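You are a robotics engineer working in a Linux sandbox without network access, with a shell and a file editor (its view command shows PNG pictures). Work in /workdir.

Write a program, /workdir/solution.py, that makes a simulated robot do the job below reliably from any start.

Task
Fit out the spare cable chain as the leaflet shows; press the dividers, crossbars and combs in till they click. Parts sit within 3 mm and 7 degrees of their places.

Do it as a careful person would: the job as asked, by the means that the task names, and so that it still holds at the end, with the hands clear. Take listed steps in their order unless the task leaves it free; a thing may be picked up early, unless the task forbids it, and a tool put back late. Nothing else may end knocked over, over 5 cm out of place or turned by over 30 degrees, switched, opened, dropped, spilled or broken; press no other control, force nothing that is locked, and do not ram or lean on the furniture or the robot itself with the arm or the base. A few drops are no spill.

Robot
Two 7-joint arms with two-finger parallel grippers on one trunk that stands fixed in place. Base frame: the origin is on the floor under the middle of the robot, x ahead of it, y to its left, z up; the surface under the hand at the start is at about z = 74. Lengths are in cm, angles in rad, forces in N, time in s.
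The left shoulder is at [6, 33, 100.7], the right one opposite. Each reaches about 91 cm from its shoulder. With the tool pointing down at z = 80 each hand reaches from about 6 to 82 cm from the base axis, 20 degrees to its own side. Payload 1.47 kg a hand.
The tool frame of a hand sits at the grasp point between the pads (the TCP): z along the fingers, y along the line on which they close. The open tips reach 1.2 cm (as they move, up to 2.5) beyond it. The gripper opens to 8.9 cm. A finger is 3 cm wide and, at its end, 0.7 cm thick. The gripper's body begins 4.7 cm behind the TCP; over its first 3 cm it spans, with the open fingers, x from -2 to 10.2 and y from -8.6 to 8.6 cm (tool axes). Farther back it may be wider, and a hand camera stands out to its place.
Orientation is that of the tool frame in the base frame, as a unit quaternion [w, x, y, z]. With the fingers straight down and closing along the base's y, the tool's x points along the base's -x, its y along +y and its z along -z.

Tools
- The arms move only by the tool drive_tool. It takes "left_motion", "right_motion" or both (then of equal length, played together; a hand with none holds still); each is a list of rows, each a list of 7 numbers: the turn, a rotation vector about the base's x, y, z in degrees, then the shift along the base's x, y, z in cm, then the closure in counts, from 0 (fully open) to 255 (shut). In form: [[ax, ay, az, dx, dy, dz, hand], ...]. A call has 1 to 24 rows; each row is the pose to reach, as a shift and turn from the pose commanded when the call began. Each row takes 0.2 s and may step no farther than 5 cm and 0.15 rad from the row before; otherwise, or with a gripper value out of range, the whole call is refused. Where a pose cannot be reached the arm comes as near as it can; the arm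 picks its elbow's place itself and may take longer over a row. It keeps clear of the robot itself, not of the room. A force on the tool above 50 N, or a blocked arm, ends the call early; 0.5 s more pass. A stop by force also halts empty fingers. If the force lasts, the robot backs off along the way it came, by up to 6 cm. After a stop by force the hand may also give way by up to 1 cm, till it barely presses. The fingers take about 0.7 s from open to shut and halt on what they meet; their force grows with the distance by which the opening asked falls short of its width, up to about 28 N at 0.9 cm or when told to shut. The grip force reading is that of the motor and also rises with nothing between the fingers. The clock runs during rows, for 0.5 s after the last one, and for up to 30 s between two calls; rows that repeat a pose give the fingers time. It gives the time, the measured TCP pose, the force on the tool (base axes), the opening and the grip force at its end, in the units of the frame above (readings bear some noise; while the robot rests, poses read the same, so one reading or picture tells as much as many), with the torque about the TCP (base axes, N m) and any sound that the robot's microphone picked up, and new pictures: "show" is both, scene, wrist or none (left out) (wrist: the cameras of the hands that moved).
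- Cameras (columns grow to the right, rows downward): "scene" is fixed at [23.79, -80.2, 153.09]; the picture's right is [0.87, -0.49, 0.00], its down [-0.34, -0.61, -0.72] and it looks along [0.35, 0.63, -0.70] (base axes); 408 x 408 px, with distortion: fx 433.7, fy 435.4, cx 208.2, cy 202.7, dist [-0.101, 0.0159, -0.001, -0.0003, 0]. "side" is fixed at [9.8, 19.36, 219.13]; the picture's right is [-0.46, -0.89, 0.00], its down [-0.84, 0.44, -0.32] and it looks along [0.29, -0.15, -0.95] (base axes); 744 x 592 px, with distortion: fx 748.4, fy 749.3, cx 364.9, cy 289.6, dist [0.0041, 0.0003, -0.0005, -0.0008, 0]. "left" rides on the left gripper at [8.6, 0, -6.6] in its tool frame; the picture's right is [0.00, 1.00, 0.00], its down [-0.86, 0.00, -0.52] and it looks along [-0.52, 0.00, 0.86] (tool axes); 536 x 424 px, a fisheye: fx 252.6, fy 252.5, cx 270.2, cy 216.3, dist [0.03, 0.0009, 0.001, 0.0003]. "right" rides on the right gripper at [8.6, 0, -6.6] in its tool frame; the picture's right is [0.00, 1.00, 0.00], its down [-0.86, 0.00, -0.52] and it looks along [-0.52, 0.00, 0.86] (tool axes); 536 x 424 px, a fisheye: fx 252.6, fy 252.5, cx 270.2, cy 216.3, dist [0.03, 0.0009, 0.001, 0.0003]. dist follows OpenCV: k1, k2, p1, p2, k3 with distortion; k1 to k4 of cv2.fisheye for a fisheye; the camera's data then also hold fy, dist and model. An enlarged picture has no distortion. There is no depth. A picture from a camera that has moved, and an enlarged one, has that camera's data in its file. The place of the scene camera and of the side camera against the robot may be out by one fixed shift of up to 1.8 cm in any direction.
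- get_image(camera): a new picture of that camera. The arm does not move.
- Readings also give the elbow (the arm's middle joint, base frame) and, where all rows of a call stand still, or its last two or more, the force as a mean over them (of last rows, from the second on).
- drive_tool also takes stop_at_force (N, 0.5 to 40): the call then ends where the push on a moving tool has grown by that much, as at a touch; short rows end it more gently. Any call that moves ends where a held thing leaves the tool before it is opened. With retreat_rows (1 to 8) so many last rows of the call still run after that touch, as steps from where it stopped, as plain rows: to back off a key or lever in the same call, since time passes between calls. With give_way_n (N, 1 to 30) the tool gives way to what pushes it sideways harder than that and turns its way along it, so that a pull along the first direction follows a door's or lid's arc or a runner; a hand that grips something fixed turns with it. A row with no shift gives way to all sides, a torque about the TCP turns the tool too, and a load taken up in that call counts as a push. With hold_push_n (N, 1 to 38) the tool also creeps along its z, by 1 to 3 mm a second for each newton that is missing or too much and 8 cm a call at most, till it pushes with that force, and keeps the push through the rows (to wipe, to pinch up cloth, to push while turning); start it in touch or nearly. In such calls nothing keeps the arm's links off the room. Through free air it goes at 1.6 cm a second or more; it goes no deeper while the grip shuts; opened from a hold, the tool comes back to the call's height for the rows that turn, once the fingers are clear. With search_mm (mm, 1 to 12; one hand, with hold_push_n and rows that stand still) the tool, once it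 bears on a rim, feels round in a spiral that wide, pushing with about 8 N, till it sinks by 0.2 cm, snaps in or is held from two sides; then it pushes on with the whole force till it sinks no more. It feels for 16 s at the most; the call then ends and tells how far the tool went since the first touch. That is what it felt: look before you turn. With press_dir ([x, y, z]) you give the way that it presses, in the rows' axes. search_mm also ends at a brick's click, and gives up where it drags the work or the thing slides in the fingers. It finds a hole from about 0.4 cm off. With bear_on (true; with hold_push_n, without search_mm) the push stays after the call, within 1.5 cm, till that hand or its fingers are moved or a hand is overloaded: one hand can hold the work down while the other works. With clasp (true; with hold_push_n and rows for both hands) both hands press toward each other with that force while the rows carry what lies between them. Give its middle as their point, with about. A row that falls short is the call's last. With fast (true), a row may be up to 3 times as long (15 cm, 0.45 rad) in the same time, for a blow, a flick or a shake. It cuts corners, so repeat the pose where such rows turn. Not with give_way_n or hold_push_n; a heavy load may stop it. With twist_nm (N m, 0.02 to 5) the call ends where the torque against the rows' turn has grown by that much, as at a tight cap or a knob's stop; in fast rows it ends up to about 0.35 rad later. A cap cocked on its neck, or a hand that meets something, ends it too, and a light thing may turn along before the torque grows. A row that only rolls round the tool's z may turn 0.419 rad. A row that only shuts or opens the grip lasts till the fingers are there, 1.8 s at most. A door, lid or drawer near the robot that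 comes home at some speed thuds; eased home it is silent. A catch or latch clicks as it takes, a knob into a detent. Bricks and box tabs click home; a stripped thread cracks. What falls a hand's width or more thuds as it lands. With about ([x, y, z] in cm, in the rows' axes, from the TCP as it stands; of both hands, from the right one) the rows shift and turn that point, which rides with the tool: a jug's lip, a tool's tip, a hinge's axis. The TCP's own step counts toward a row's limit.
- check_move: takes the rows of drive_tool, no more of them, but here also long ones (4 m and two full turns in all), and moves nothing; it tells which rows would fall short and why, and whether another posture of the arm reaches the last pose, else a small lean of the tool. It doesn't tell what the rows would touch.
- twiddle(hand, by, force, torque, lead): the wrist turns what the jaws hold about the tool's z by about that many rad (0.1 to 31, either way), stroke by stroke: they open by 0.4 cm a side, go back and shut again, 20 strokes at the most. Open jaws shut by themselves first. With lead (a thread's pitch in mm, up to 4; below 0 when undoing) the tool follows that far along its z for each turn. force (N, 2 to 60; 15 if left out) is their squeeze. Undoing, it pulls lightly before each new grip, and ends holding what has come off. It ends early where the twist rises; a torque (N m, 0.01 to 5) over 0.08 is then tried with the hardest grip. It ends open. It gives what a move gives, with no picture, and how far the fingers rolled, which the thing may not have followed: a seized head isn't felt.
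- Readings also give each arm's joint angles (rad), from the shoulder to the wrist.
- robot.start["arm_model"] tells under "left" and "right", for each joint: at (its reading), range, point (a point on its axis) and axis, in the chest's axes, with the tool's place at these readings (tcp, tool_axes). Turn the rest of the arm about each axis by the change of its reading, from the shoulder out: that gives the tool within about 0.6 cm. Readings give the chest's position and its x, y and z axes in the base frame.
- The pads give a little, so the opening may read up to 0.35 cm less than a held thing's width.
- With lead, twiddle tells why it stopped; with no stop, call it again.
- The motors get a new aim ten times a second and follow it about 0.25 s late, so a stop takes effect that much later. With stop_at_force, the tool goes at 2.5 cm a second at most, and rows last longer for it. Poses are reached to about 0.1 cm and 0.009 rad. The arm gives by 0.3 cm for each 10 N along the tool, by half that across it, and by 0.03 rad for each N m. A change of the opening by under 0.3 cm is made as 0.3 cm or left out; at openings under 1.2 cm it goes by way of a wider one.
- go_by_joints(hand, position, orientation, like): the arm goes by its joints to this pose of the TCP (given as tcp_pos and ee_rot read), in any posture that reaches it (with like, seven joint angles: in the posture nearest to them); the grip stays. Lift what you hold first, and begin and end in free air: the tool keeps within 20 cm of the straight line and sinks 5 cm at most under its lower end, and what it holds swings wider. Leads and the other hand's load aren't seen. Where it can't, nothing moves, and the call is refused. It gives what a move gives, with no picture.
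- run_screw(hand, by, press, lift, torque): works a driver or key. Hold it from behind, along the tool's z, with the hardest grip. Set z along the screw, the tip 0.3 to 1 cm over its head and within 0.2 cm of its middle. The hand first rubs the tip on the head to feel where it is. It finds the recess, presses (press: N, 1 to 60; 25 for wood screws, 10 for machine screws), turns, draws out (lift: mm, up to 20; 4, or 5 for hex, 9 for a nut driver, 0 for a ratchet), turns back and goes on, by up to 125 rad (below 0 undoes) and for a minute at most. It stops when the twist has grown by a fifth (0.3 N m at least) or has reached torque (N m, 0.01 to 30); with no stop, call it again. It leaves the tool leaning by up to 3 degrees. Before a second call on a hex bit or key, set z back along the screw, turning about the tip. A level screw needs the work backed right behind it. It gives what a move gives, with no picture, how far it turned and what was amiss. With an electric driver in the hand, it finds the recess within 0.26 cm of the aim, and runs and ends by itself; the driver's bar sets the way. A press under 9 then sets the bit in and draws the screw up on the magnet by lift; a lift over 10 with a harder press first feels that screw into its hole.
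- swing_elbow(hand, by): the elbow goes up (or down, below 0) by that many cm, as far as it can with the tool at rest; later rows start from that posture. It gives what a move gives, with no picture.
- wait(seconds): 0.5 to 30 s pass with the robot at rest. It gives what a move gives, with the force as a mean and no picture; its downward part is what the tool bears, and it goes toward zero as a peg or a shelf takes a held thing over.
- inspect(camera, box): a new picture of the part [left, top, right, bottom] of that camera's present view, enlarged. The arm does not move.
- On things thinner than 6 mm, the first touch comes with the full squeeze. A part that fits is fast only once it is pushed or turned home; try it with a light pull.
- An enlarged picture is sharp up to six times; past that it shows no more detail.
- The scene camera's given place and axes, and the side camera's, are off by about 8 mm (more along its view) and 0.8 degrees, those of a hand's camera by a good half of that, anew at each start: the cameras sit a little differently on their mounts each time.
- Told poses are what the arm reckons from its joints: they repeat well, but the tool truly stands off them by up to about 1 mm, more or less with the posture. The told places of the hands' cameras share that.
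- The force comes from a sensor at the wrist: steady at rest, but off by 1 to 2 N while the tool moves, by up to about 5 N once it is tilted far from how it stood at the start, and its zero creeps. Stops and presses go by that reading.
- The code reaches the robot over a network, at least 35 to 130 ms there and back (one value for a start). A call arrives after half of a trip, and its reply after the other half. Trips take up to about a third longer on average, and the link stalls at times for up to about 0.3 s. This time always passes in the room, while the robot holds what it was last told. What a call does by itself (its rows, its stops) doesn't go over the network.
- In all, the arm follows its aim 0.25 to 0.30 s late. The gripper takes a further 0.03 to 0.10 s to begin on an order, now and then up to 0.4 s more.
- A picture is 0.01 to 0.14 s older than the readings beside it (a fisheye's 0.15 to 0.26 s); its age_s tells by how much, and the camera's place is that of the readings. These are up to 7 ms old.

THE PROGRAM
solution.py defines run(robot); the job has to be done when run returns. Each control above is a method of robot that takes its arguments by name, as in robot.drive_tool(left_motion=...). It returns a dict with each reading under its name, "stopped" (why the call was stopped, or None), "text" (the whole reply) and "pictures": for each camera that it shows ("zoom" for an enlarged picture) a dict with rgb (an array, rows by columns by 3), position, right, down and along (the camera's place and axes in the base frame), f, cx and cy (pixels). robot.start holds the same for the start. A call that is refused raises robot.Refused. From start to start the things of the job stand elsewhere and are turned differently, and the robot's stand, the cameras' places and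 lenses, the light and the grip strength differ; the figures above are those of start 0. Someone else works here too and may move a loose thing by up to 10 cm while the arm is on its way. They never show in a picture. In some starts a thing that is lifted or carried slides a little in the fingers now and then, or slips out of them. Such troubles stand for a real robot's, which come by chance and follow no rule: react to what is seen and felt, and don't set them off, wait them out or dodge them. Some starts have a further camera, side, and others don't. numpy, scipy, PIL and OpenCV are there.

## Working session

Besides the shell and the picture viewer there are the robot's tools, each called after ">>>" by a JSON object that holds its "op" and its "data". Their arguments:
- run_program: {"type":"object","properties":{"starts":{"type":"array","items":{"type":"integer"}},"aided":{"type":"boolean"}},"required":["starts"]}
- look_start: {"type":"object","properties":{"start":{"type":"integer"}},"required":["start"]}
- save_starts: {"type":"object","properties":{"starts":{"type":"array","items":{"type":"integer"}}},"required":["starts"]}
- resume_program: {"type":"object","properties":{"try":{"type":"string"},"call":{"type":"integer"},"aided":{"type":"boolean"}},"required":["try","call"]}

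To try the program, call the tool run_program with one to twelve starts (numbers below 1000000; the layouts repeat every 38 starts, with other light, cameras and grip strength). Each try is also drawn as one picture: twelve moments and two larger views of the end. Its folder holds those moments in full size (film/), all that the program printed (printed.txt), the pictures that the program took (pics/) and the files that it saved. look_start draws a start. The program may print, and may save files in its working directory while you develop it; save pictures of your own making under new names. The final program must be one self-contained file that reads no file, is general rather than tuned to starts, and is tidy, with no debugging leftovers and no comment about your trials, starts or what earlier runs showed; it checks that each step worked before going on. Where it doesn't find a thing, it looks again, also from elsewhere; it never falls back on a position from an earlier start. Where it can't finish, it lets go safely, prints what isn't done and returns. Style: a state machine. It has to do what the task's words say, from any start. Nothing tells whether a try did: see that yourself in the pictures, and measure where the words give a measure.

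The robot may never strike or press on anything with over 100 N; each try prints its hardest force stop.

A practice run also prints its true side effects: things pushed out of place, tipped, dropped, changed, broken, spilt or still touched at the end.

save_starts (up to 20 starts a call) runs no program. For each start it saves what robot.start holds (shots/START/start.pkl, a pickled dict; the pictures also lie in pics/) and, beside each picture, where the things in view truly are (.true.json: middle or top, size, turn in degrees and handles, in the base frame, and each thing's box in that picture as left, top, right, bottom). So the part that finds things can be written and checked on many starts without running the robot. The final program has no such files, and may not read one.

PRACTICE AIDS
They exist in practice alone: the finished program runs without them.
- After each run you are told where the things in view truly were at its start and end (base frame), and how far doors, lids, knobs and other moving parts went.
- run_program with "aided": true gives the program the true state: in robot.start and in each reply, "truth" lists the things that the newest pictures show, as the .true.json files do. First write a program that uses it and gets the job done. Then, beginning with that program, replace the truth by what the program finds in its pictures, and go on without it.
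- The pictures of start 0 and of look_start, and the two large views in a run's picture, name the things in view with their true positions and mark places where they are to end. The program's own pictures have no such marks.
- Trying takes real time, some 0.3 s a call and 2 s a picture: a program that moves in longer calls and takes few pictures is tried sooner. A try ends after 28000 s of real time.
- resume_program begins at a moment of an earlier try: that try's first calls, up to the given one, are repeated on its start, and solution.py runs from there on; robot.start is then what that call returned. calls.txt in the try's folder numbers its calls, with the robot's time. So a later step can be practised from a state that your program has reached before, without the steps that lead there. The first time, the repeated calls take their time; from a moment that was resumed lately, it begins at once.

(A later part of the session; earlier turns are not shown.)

```bash
cd /workdir && wc -l src/*.py && cat src/g_plan.py
```

```text
    97 src/a_base.py
   151 src/b_shape.py
   132 src/c_models.py
   355 src/d_view.py
   393 src/e_world.py
   262 src/f_arm.py
   509 src/g_plan.py
   486 src/h_job.py
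  2385 total


# ---------------------------------------------------------------------------
# Planning grasps. A grasp is the pose of the tool in the part's frame.
# ---------------------------------------------------------------------------
SAFE = TABLE + 15   # the height at which the tool may swing about
HOVER = 9.0         # how far before a grasp the hand stops to look


class Pinch:
    """A way to close the jaws on a part: along one of its axes, between low and high, with the
    pads on the patches (boxes that are flat across that axis), in contact over at least that spread.
    Its grasps are step (cm) and turning (degrees) apart. With a skew (degrees), the finger at high
    stands on a ledge of the part, and the other one reaches deeper."""

    def __init__(self, shape, axis, low, high, patches_, step, cost=0.0, spread=0.25, turning=15.0, skew=0.0):
        self.shape, self.axis, self.cost, self.spread = shape, np.eye(3)[axis], cost, spread
        self.step, self.turning, self.skew = step, turning, skew
        self.width, self.middle = high - low, (low + high) / 2
        grids = [np.meshgrid(*[np.linspace(a, b, int((b - a) / 0.16) + 1 + (b > a)) for a, b in zip(p.min(0), p.max(0))])
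                 for p in patches_]
        self.contacts = np.vstack([np.stack(grid, -1).reshape(-1, 3) for grid in grids]) + self.middle * self.axis
        skin = shape.skin(0.3)
        self.juts = skin[np.abs(skin[:, axis] - self.middle) > self.width / 2 + 0.02]

    def rate(self, grasps):
        """How deep the pads bite, how widely the contact is spread, and the cost of that."""
        x, _, z = np.moveaxis(apply(inverse(grasps).astype(np.float32), self.contacts), 2, 0)
        depth = tip_of(self.width) - 0.12 - z
        covered = (np.abs(x) < 1.35) & (depth > 0) & (depth < 3.7)
        count = np.maximum(covered.sum(1), 1)
        bite = (depth * covered).max(1)
        spread = np.sqrt(sum((covered * (v - ((v * covered).sum(1) / count)[:, None]) ** 2).sum(1) for v in (x, z)) / count)
        shallow = 0.4 / (np.minimum(bite, 1.2) + 0.01) + 8 * np.maximum(0.42 - bite, 0)
        return bite, spread, self.cost + 0.55 / (spread + 0.08) + shallow

    def dip(self, opening):
        """How much nearer the finger tips come to the ground as the jaws shut from that opening."""
        return tip_of(self.width) - tip_of(opening) + (opening - self.width) / 2 * np.tan(np.radians(self.skew))

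    def see(self, view, hold, colour):
        """The pose of the part between the pads, from a view that is given in the tool's frame. It is
        taken to sit near hold unless another pose fits clearly better, above all along the line of sight."""
        if not self.skew:
            axis = hold[:3, :3] @ self.axis
            upright = turn(np.cross(axis, Y * np.sign(axis[1])), angle(axis, Y * np.sign(axis[1])))
            hold = pose(upright[:3, :3] @ hold[:3, :3], hold[:3, 3])
            hold = shift(0, -apply(hold, self.middle * self.axis)[1], 0) @ hold
        free = np.r_[self.axis, 1 - self.axis] * ([0.1] * 3 + [0.2] * 3)
        play = 0.004 + 0.04 * np.r_[0, 0, 0, self.axis] + 0.008 * self.skew
        small = view.reduced(min(1.0, 35 / view.scale(hold[:3, 3])))
        tint, fine = small.tint(colour), view.tint(colour)
        sight = unit(hold[:3, 3] - view.eye)
        fits = []
        for spread in (0.0, 1.0, 4.0):
            guesses = [shift(0, 0, sag) @ hold for sag in np.linspace(-0.4, 0.4, 9)]
            if spread:
                guesses = search(self.shape, scatter(hold, spread * free, 2500), [small], free + play, [tint], 120, 6, 0.6)
            for guess in guesses:
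                fit = fit_edges(self.shape, guess, [view], np.geomspace(0.15, 0.03, 5),
                                belief(guess, play + free * (0.4 if spread else 0.12)), 0.008)
                fit.score = 0.8 * fit.score + 0.2 * colour_merit(self.shape, fit.T, view, fine)
                fits.append(fit)
            if max(fit.score for fit in fits) > 0.8 - 0.2 * spread:
                break
        poses = np.array([fit.T for fit in fits])
        length, degrees = gap(hold, poses)
        doubts = np.minimum(0.16 * length + 0.008 * degrees + 0.35 * np.abs((poses - hold)[:, :3, 3] @ sight), 0.3)
        return fits[np.argmax([fit.score for fit in fits] - doubts)]

    @cached_property
    def grasps(self):
        """All usable grasps of this kind, with their bites, spreads and costs."""
        edge = shift(0, self.width / 2, tip_of(self.width))
        found, skewed = [], edge @ turn(X, -self.skew) @ inverse(edge)
        for R in turn(self.axis, np.arange(0, 360, self.turning)) @ frame(np.roll(self.axis, 1), self.axis):
            x, _, z = (self.contacts @ R[:3, :3]).T
            places = []
            for offset in self.step * np.arange(np.ceil((x.min() - 1) / self.step), (x.max() + 1) / self.step):
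                top = z[np.abs(x - offset) < 1.35].min(initial=99)
                places += [(offset, self.middle, top + depth - tip_of(self.width))
                           for depth in (0.28, 0.36, 0.5, 0.62, 0.75, 0.9, 1.05, 1.25, 1.6, 1.95, 2.3, 2.7)]
            grasps = R @ pose(pos=places)
            bite, spread, cost = self.rate(grasps)
            jx, _, jz = np.moveaxis(apply(inverse(grasps), self.juts), 2, 0)
            good = ~((np.abs(jx) < 1.75) & (jz < tip_of(self.width) + (0.02 if self.skew else 0.15))).any(1)
            good &= (bite > 0.12) & (spread > self.spread)
            good &= apply(inverse(grasps), self.shape.corners)[..., 2].min(1) > -4.2
            found += [(grasps[good] @ skewed @ flip, bite[good], spread[good], cost[good]) for flip in (np.eye(4), HALF_TURN)]
        return [np.concatenate(column) for column in zip(*found)]


def both_ends(make):
    return [make(1), make(-1)]


PINCHES = {
    DIVIDERS: [Pinch(DIVIDER, 0, -1.3, 1.3, [box(0, 0.4, (-1.2, 2.2)), box(0, 1.2, (-1.6, -1.3))], 0.3, 0, 0.08, 7.5),
               Pinch(DIVIDER, 1, -0.2, 0.2, [box(2.6, 0, (-1.3, 0.4)),
                                             *both_ends(lambda s: box((s * 0.7, s * 1.3), 0, (0.5, 2.2)))], 0.3),
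               Pinch(DIVIDER, 1, -0.6, 0.6, [box(2.6, 0, (-1.6, -1.3))], 0.3, 0.5),
               Pinch(DIVIDER, 2, -2.2, 2.2, both_ends(lambda s: box((s * 0.4, s * 0.9), 0.4, 0)), 0.25, 0.3, 0.18),
               Pinch(DIVIDER, 2, -2.2, -1.3, both_ends(lambda s: box(2.0, (s * 0.2, s * 0.6), 0)), 0.25, 2.0, skew=11)],
    SHELVES: [Pinch(SHELF, 0, -1.2, 1.2, [box(0, 3.0, 0.4)], 0.4),
              Pinch(SHELF, 1, -2.6, 2.6, [box(1.0, 0, 0.4)], 0.3),
              Pinch(SHELF, 2, -0.2, 0.2, [box(2.4, 3.0, 0)], 0.6, 0.5)],
    CROSSBARS: [Pinch(CROSSBAR, 0, -1.1, 1.1, [box(0, 11.6, (0, 0.7))], 0.7),
                Pinch(CROSSBAR, 2, 0, 0.7, [box(2.2, 8.4, 0)], 1.0, 0.5)],
    COMBS: [Pinch(COMB, 0, -0.6, 0.6, [box(0, 8.8, (-1.3, -0.1)),
                                       *[box(0, (y - 0.1, y + 0.1), (0.1, 1.9)) for y in 1.3 * np.arange(-3, 4)]], 0.45),
            Pinch(COMB, 2, -1.9, 1.9, [box(0.88, 6.0, 0)], 0.35),
            Pinch(COMB, 2, -1.3, 1.9, both_ends(lambda s: box(1.2, (s * 3.5, s * 4.3), 0)), 0.2, 1.5, 0.3)],
}
SEATS = {
    DIVIDERS: [shift(x, y, 2.75) @ turn(Z, 90) for y in (PITCH, -PITCH) for x in (DIVIDER_X, -DIVIDER_X)],
    SHELVES: [shift(0, y, 3.35) @ turn(Z, 90) for y in (PITCH, -PITCH)],
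    CROSSBARS: [shift(0, k * PITCH, 5.1) @ turn(Z, 90) for k in range(-2, 3)],
    COMBS: [shift(0, y, 2.45) @ turn(Z, 90) for y in (COMB_Y, -COMB_Y)],
}
# The pinch by which a part is set in, and the most lean, the most offset and the least bite for that.
SETTING = {DIVIDERS: (1, 32, 0.5, 1.6), SHELVES: (1, 32, 0.5, 0.75), CROSSBARS: (0, 32, 1.6, 0.4), COMBS: (0, 32, 1.1, 1.4)}


def setting_cost(kind, pinch, grasps, bite, cost, slack=1.0):
    """What it costs to set a part in with these grasps; infinite where it won't do."""
    which, lean, offset, least = SETTING[kind]
    tips = grasps[:, :3, 3] + (tip_of(pinch.width) - bite[:, None] / 2) * grasps[:, :3, 2]
    off = np.linalg.norm(tips[:, :2], axis=1)
    leaning = np.min([angle(grasps[:, :3, 2], -T[2, :3]) for T in kind.shape.alike], axis=0)
    good = (pinch is PINCHES[kind][which]) & (leaning < lean * slack) & (off < offset * slack) & (bite > least / slack)
    return np.where(good, cost + 0.06 * leaning + 0.8 * off, np.inf)


SHUT_TIPS = faces_of(prism(rounded(1.55, tip_of(0), tip_of(0) - 4, 0.38, False), 1, (-0.7, 0.7)))


@lru_cache(maxsize=64)
def probes(opening):
    """Points on the gripper in groups, each with the margins (sideways, down) that it needs."""
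    fine, coarse, tip = fingers(opening).skin(0.35), fingers(opening).skin(0.6), tip_of(opening)
    corners = fingers(opening).corners
    return [(corners[corners[:, 2] > tip - 0.45], 0.15, 0.02), (PALM.corners, 1.2, 0.6),
            (fine[fine[:, 2] > tip - 2.0], 0.15, 0.02), (coarse[coarse[:, 2] <= tip - 2.0], 0.3, 0.1),
            (PALM.skin(1.6), 1.2, 0.6)]


def fits_in(relief, poses, opening, room=0.0):
    """At which of the poses the gripper keeps clear of the relief, with that much room to spare sideways."""
    free = np.ones(len(poses), bool)
    for points, sideways, down in probes(round(opening, 1)):
        left = np.flatnonzero(free)
        for k in range(0, len(left), 500):
            some = left[k:k + 500]
            free[some] = relief.clearance(apply(poses[some], points), sideways + room).min(1) > down
    return free


def back(T, length):
    return T @ shift(0, 0, -length)


def raised(T, height):
    return shift(0, 0, height) @ T


def above(arm, T, height=SAFE):
    """The poses at that height above T, drawn in a little where the arm is stretched."""
    T = np.array(T)
    inward = unit((arm.joints.shoulder - T[..., :3, 3]) * [1, 1, 0])
    T[..., 2, 3] = np.maximum(T[..., 2, 3], height)
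    T[..., :3, 3] += inward * np.clip(arm.joints.stretch(T) - arm.joints.SPAN + 3, 0, 5)[..., None]
    return T


def hands_apart(giver, giver_width, taker, taker_width):
    """The least distance between two grippers while one takes over from the other."""
    least = np.inf
    for a, wide_a, b, wide_b in ((giver, giver_width, taker, taker_width), (taker, taker_width, giver, giver_width)):
        for opening, lengths in ((wide_b, (0,)), (wide_b + 1.0, (0, 1.5, 4))):
            points = np.vstack([group[0] for group in probes(round(opening, 1))[2:]])
            for length in lengths:
                local = apply(inverse(a) @ back(b, length), points)
                local = local[np.linalg.norm(local, axis=1) < 20]
                least = min(least, fingers(round(wide_a, 1)).distance(local).min(), PALM.distance(local).min() - 0.5)
    return least


class Pick:
    def __init__(self, arm, pinch, grasp, opening, q, cost, sequel):
        self.arm, self.pinch, self.grasp, self.opening, self.q = arm, pinch, grasp, opening, q
        self.cost, self.sequel = cost, sequel


class Planner:
    """Plans for one part, in the world as it stands. seats: the places that are open to it."""

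    def __init__(self, world, arms, thing, seats):
        self.world, self.arms, self.thing, self.kind, self.seats = world, arms, thing, thing.kind, seats
        self.relief = world.relief(thing)

    def other(self, arm):
        return self.arms[self.arms.index(arm) - 1]

    @staticmethod
    def cheapest(arm, paths, costs, batch=20, batches=4):
        """Of the paths that the arm can follow, the (index, cost, first joint angles) of the cheapest."""
        stretch = arm.joints.stretch(paths).max(1)
        guess = costs + np.where(stretch < arm.joints.SPAN, 0.1 * np.maximum(stretch - arm.joints.SPAN + 4, 0) ** 2, np.inf)
        order = np.argsort(guess)[:np.isfinite(guess).sum()]
        first = np.unique(np.round(paths[order, 0, :3, :2].reshape(-1, 6) * 6), True, axis=0)[1]
        order = order[np.sort(first)]
        found = []
        for k in range(0, min(len(order), batch * batches), batch):
            some = order[k:k + batch]
            q, strain = arm.joints.postures(paths[some])
            found += [(j, costs[j] + s, angles) for j, s, angles in zip(some, strain, q) if np.isfinite(s)]
            if found:
                break
        return sorted(found, key=lambda entry: entry[1])

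    def settings(self, arm, pinch, grasps, costs, room=0.0):
        """For each grasp the least cost of setting the part in with it, and the seat's pose for that."""
        best, seats = np.full(len(grasps), np.inf), np.zeros((len(grasps), 4, 4))
        usable = np.flatnonzero(np.isfinite(costs))
        for rank, seat in enumerate(self.seats if len(usable) else ()):
            for T in seat @ self.kind.shape.alike:
                tools = self.world.chain @ T @ grasps[usable]
                free = (tools[:, 2, 2] < -0.5) & (arm.joints.stretch(tools) < arm.joints.SPAN)
                for opening in (pinch.width, pinch.width + 0.6):
                    free[free] = fits_in(self.relief, tools[free], opening, room)
                if not free.any():
                    continue
                tools = tools[free]
                _, first, group = np.unique(np.round(tools[:, :3, :2].reshape(-1, 6) * 20), True, True, axis=0)
                paths = np.stack([above(arm, tools[first]), tools[first]], 1)
                total = costs[usable[free]] + arm.joints.postures(paths)[1][group.ravel()] + 0.02 * rank
                better = usable[free][total < best[usable[free]]]
                best[better], seats[better] = total[total < best[usable[free]]], T
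            if np.isfinite(best).any() and self.kind is DIVIDERS and best.min() < 2:
                break
        return best, seats

    @lru_cache(maxsize=2)
    def takings(self, arm):
        """The pinch, and a choice of grasps with their costs, by which the arm could set the part in."""
        pinch = PINCHES[self.kind][SETTING[self.kind][0]]
        grasps, bite, _, cost = pinch.grasps
        costs, _ = self.settings(arm, pinch, grasps, setting_cost(self.kind, pinch, grasps, bite, cost))
        order = np.argsort(costs)[:np.isfinite(costs).sum()]
        return pinch, grasps[order], costs[order]

    def passings(self, arm, pinch, grasps):
        """For each grasp the cost of passing the part on to the other arm, as far as a quick test tells,
        for each of the other's takings."""
        theirs, takings, costs = self.takings(self.other(arm))
        corners = fingers(round(pinch.width + 0.5, 1)).corners
        corners = np.vstack([corners[corners[:, 2] > tip_of(pinch.width) - 5], PALM.corners[16:32]])
        table = np.full((len(grasps), min(len(takings), 30)), np.inf)
        chosen = evenly(len(takings), 30) if len(takings) > 60 else np.arange(table.shape[1])
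        for column, k in enumerate(chosen):
            open_angle = np.flatnonzero(grasps[:, :3, 2] @ takings[k, :3, 2] < 0.4)
< truncated lines 272-297 >
...other(arm))[0]
        table, takings = self.passings(arm, pinch, grasp[None])
        for k in np.argsort(table[0])[:min(8, np.isfinite(table).sum())]:
            if hands_apart(grasp, pinch.width, takings[k], theirs.width) > least:
                meeting = self.meeting(arm, grasp, takings[k])
                if meeting:
                    return table[0, k], theirs, takings[k], meeting
        return None

    def missed(self, tools):
        """The cost of trying tool poses again that are like those which have failed."""
        gaps = [gap(miss, tools) for miss in self.thing.misses]
        return sum(2.5 * np.exp(-(length / 1.5) ** 2 - (degrees / 30) ** 2) for length, degrees in gaps)

    def free_grasps(self, arm, pinch):
        """The grasps that the arm may get at where the part lies, with their openings and costs."""
        grasps, bite, _, cost = pinch.grasps
        tools = self.thing.T @ grasps
        chosen = np.flatnonzero((tools[:, 2, 2] < -0.3) & (arm.joints.stretch(tools) < arm.joints.SPAN))
        way_in = ((0, pinch.width + 0.5), (0, pinch.width), (1.5, pinch.width + 0.5), (4, pinch.width + 0.5))
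        for length, opening in way_in:
            chosen = chosen[fits_in(self.relief, back(tools[chosen], length), opening, -0.15)]
        tools = tools[chosen]
        free = np.all([fits_in(self.relief, back(tools, length), opening) for length, opening in way_in], axis=0)
        easy = free & fits_in(self.relief, tools, pinch.width + 0.8, 0.15)
        roomy = easy & fits_in(self.relief, tools, pinch.width + 1.3, 0.45)
        extra = 0.02 * angle(tools[:, :3, 2], -Z) + 4.0 * ~free + 1.0 * ~easy + 0.6 * ~roomy + self.missed(tools)
        return grasps[chosen], bite[chosen], cost[chosen], extra, pinch.width + 0.5 + 0.3 * easy + 0.5 * roomy

    def picks(self, arm, pinch):
        """The arm's best pick with that pinch for each sequel: set in, pass on, lay aside."""
        grasps, bite, firmness, extra, openings = self.free_grasps(arm, pinch)
        if not len(grasps):
            return
        tools = self.thing.T @ grasps
        paths = np.stack([above(arm, back(tools, HOVER)), back(tools, HOVER), tools,
                          above(arm, raised(tools, 7))], 1)
        sequels = {"set": lambda: self.settings(arm, pinch, grasps,
                                                setting_cost(self.kind, pinch, grasps, bite, 0 * firmness))[0],
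                   "pass": lambda: 1.5 + self.passings(arm, pinch, grasps)[0].min(1, initial=np.inf),
                   "lay": lambda: 7.0 + 0.3 * np.linalg.norm(tools[:, :3, 3] - self.thing.place, axis=1)}
        for sequel, further in sequels.items():
            if sequel != "lay" and not self.seats:
                continue
            for k, cost, q in self.cheapest(arm, paths, firmness + extra + further())[:6]:
                if sequel != "pass" or self.passing(arm, pinch, grasps[k], 0.4):
                    yield Pick(arm, pinch, grasps[k], openings[k], q, cost, sequel)
                    if sequel == "set" and cost < 4:
                        return
                    break

    def pick(self):
        found = [pick for arm in self.arms for pinch in PINCHES[self.kind] for pick in self.picks(arm, pinch)]
        return min(found, key=lambda pick: pick.cost, default=None)

    def laying(self, arm, grasp):
        """Where the arm lays the part aside: the part's pose there and the joint angles above it, or None."""
        shape = self.kind.shape
        spots = np.array([[x, y, TABLE] for x in np.arange(34, 72, 2.0) for y in np.arange(-44, 45, 2.0)])
        ring = turn(Z, np.arange(0, 360, 10.0))[:, :3, 0]
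        crowding = sum((self.relief.clearance(spots[:, None] + ring * r, 0.75) < -0.2).any(1) * weight
                       for r, weight in ((0, 99), (1.4, 99), (2.8, 99), (shape.radius - 1, 99), (shape.radius + 0.4, 99),
                                         (shape.radius + 1.8, 5), (shape.radius + 3.2, 2), (shape.radius + 4.6, 1)))
        costs = crowding + 0.06 * np.linalg.norm((spots - [40, 0, TABLE]) * [1, 1.3, 0], axis=1)
        for rests in (self.kind.rests, [self.thing.T * np.pad(np.ones((3, 3)), (0, 1)) + np.diag([0, 0, 0, 1])]):
            turns = turn(Z, np.arange(0, 360, 30.0))[:, None, None] @ np.array(rests)[:, None] @ shape.alike
            odds = np.broadcast_to(np.arange(len(rests))[:, None] * 3.0, turns.shape[:3]).ravel()
            turns = turns.reshape(-1, 4, 4)
            for k in np.argsort(costs)[:min(12, (costs < 99).sum()):3]:
                parts = self.relief.settled(shape, shift(spots[k]) @ turns)
                drop = np.full(len(parts), np.inf)
                for height in (1.2, 0.8, 0.5, 0.25, 0.1, 0.03):
                    drop[fits_in(self.relief, raised(parts, height) @ grasp, arm.pinch.width)
                         & fits_in(self.relief, raised(parts, height) @ grasp, arm.pinch.width + 1.0)] = height
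                parts[:, 2, 3] += np.minimum(drop, 2)
                tools = parts @ grasp
                paths = np.stack([above(arm, tools), tools, back(tools, 4)], 1)
                for j, _, q in self.cheapest(arm, paths, odds + 5 * drop + 0.02 * angle(tools[:, :3, 2], -Z))[:1]:
                    return parts[j], q
        return None

    def lookout(self, arm, point, points, distance=26.0):
        """Two poses side by side from which the arm's camera sees the points well, with the joint angles
        and the cost; or None."""
        sights = np.concatenate([[np.eye(4)]] + [turn(Z, np.arange(0, 360, 45.0)) @ turn(Y, lean) for lean in (18, 35, 50)])
        bodies = self.world.bodies(self.thing, point, 12)
        hidden = [np.any([shape.hides(apply(inverse(T), point + distance * sight[:3, 2]), apply(inverse(T), points), 0.3)
                          for shape, T in bodies] + [np.zeros(len(points), bool)], axis=0).mean() for sight in sights]
        cameras = (shift(point) @ sights @ shift(0, 0, distance))[:, None] @ turn(Z, np.arange(0, 360, 45.0)) @ DOWN
        tools = (cameras @ turn(X, -17) @ inverse(arm.mount)).reshape(-1, 4, 4)
        paths = np.stack([tools @ shift(0, s, 0) for s in (-4.5, 4.5)], 1)
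        paths[..., 2, 3] += np.maximum(SAFE - 1 - paths[..., 2, 3].min(1, keepdims=True), 0)
        costs = np.repeat(8 * np.array(hidden) + 0.03 * angle(sights[:, :3, 2], Z), 8) + 0.01 * angle(tools[:, :3, 2], -Z)
        for side in paths.transpose(1, 0, 2, 3):
            costs[~fits_in(self.relief, raised(side, -2), OPEN, 1.0)] = np.inf
        for k, cost, q in self.cheapest(arm, paths, costs)[:1]:
            return paths[k], q, cost
        return None

    def pushing(self):
        """How to press on top of the part: the arm, the tool's pose and the joint angles above it; or None."""
        top = self.thing.place + Z * self.kind.shape.corners[:, 2].max()
        tools = back(pose(pos=top) @ turn(Z, np.arange(0, 360, 90.0)) @ DOWN, tip_of(0))
        costs = np.where(fits_in(self.relief, raised(tools, -0.2), 0), np.abs(tools[:, 0, 0]), np.inf)
        found = [(cost, arm, tools[k], q) for arm in self.arms
                 for k, cost, q in self.cheapest(arm, np.stack([above(arm, back(tools, HOVER)), tools], 1), costs)]
        return min(found, key=lambda entry: entry[0])[1:] if found else None

    def shoves(self, arm, count=150000):
        """Poses of the arm's shut finger tips close to the part, ways in which they would shove it, and costs."""
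        shape, T, whole = self.kind.shape, self.thing.T, self.world.relief()
        x, y, _ = self.thing.place - arm.joints.shoulder
        reaching = RANDOM.random(count) < 0.5
        heading = np.degrees(np.arctan2(y, x)) + RANDOM.normal(0, np.where(reaching, 15, 360))
        lean = RANDOM.uniform(0, np.where(reaching, 55, 35))
        roll = RANDOM.normal(90 * RANDOM.integers(0, 4, count), RANDOM.choice([2, 45], count))
        ways = turn(Z, RANDOM.integers(0, 24, count) * 15.0)[:, :3, 0]
        spots = RANDOM.normal(RANDOM.choice(apply(T, shape.skin(0.5)), count), [0.5, 0.5, 0])
        spots -= ways * RANDOM.uniform(0.8, 2.0 + lean / 30)[:, None]
        tools = back(pose(pos=spots) @ turn(Z, heading) @ turn(Y, -lean) @ turn(Z, roll) @ DOWN, tip_of(0))
        chosen = np.flatnonzero(arm.joints.stretch(tools) < arm.joints.SPAN)[:25000]
        tools, ways = tools[chosen], ways[chosen]
        tips = fingers(0).skin(0.5)
        tips = apply(tools, tips[tips[:, 2] > tip_of(0) - 2]).astype(np.float32)
        lift = 0.06 - whole.clearance(tips, 0.15).min(1)
        tools[:, 2, 3] += lift
        ahead = tips + (0.9 * ways + lift[:, None] * Z)[:, None].astype(np.float32)
        catch = -Relief([(shape, T)], TABLE - 9).clearance(ahead).min(1)
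        chosen = np.flatnonzero((catch > 0.2) & (arm.joints.stretch(tools) < arm.joints.SPAN - 0.5))
        for length in (0, 1.5, 4):
            chosen = chosen[fits_in(whole, back(tools[chosen], length), 0)]
        _, group, sizes = np.unique(ways[chosen], False, True, True, axis=0)
        chosen = chosen[np.argsort(RANDOM.random(len(chosen)) * sizes[group.ravel()])[:1000]]
        tools, ways = tools[chosen], ways[chosen]
        jammed = sum(8 * np.exp(-(angle(ways, jam) / 40) ** 2) for jam in self.thing.jams)
        doubt = ~fits_in(whole, tools, 0, 0.15) + 10 * np.maximum(0.45 - catch[chosen], 0)
        return tools, ways, 0.02 * angle(tools[:, :3, 2], -Z) + doubt + jammed + self.missed(tools)

    def shoved(self, tools, ways, step=0.25):
        """Slide the part in thought. Yields, for several lengths, the shoves that get so far and its poses then."""
        shape = self.kind.shape
        skin = shape.skin(shape.radius / 8)
        start = apply(self.thing.T, skin)
        sunk, inertia = np.minimum(self.relief.clearance(start, -0.15), 0), start[:, :2].var(0).sum()
        alive, T = np.arange(len(tools)), np.tile(self.thing.T, (len(tools), 1, 1))
        for length in np.arange(step, 12.1, step):
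            if not len(alive):
                return
            tips, rows = pose(pos=ways[alive] * length) @ tools[alive], np.arange(len(alive))
            normals = tips[:, :3, :3] @ SHUT_TIPS[:, :3].T
            level = np.linalg.norm(normals[:, :2], axis=1) + 1e-6
            for again in (False, True):
                points = apply(T, skin)
                depths = -(apply(inverse(raised(tips, 0.15)), points) @ SHUT_TIPS[:, :3].T + SHUT_TIPS[:, 3]) / level[:, None]
                point = depths.min(2).argmax(1)
                face = depths[rows, point].argmin(1)
                depth, normal = depths[rows, point, face], unit(normals[rows, :, face] * [1, 1, 0])
                if not again:
                    good = np.where(depth > 0, level[rows, face] > 0.6, length < 1.3)
                middle = apply(T, shape.middle[None])[:, 0]
                force, lever = normal + 0.6 * ways[alive], points[rows, point] - middle
                spin = np.cross(lever, force) * Z / inertia
                size = np.maximum(depth, 0) / np.maximum(((force + np.cross(spin, lever)) * normal).sum(1), 0.3)
                T = pose(pos=middle) @ twist(np.c_[spin, force] * size[:, None]) @ pose(pos=-middle) @ T
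            climb = np.maximum(sunk - self.relief.clearance(apply(T, skin), -0.15), 0).max(1)
            T[:, 2, 3] += climb
            good &= climb < 0.25
            if length % 1 == 0:
                good[good] = fits_in(self.relief, tips[good], 0)
            alive, T = alive[good], T[good]
            if 1 <= length <= 2 or length in (2.5, 3, 4, 6, 8, 10, 12):
                yield length, alive, T

    def ease(self, ends):
        """The cost of picking the part up, were it slid to these poses. Where there would still be no
        way, it tells how far the part is out of reach, how crowded it is and how little has changed."""
        shape, start = self.kind.shape, self.thing.T
        lowest = apply(start, shape.corners)[:, 2].min()
        ends = self.relief.settled(shape, ends)
        points = apply(ends, shape.skin(1.0))
        far = np.min([np.linalg.norm(ends[:, :3, 3] - arm.joints.shoulder, axis=1) for arm in self.arms], 0)
        change = np.linalg.norm(points - apply(start, shape.skin(1.0)), axis=2).mean(1)
        best = (25 + np.maximum(far - 70, 0) - self.relief.clearance(points, 2.4).clip(None, 0).mean(1)
                - 3 * np.minimum(change, 2.0) + 6 + 99 * (change < 0.6))
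        for pinch in PINCHES[self.kind]:
            grasps, bite, _, cost = pinch.grasps
            tools = start @ grasps
            chosen = np.flatnonzero((bite > 0.3) & (tools[:, 2, 2] < -0.4))
            chosen = chosen[fits_in(Relief([], lowest), tools[chosen], pinch.width + 0.5)]
            chosen = chosen[np.argsort(cost[chosen])]
            rough = np.round(tools[chosen, :3].reshape(-1, 12) * np.tile([3, 3, 3, 0.6], 3))
            for k in chosen[np.sort(np.unique(rough, True, axis=0)[1])][:60]:
                tools = ends @ grasps[k]
                stretch = np.min([arm.joints.stretch(tools) for arm in self.arms], 0) - Kinematics.SPAN
                total = cost[k] + 0.02 * angle(tools[0, :3, 2], -Z) + np.maximum(stretch + 5, 0) + 99 * (stretch > -0.5)
                for opening, room, more in ((0.6, 0, 3.0), (1.3, 0.45, 0.0)):
                    better = total + more < best
                    better[better] = fits_in(self.relief, tools[better], pinch.width + opening, room)
                    best[better] = total[better] + more
        on_table = ((points[..., :2] > AREA[0] + 2) & (points[..., :2] < AREA[1] - 2)).all((1, 2))
        return best + 50 * ~on_table

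    def nudge(self):
        """A way to shove the part to where it can be picked up: its cost, the arm, the tool's first and last
        pose, the joint angles above them and the part's last pose; or None."""
        options = []
        for arm in self.arms:
            tools, ways, costs = self.shoves(arm)
            for length, alive, ends in self.shoved(tools, ways):
                options += [(arm, tools[k], shift(length * ways[k]) @ tools[k], end, costs[k] + 0.15 * length)
                            for k, end in zip(alive, ends)]
        if not options:
            return None
        arms, first, last, ends, costs = map(np.array, zip(*options))
        rough = np.round(np.c_[ends[:, :2, 3] / 0.8, 5 * ends[:, :2, :3].reshape(-1, 6)])
        _, some, group = np.unique(rough, True, True, axis=0)
        costs = costs + self.ease(ends[some])[group.ravel()] + 0.03 * gap(self.thing.T, ends)[1]
        found = []
        for arm in self.arms:
            paths = np.stack([above(arm, back(first, HOVER)), back(first, HOVER), first, last, back(last, 5)], 1)
            found += [(cost, arm, first[k], last[k], q, ends[k])
                      for k, cost, q in self.cheapest(arm, paths, np.where(arms == arm, costs, np.inf))[:1]]
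        return min(found, key=lambda entry: entry[0], default=None)
```

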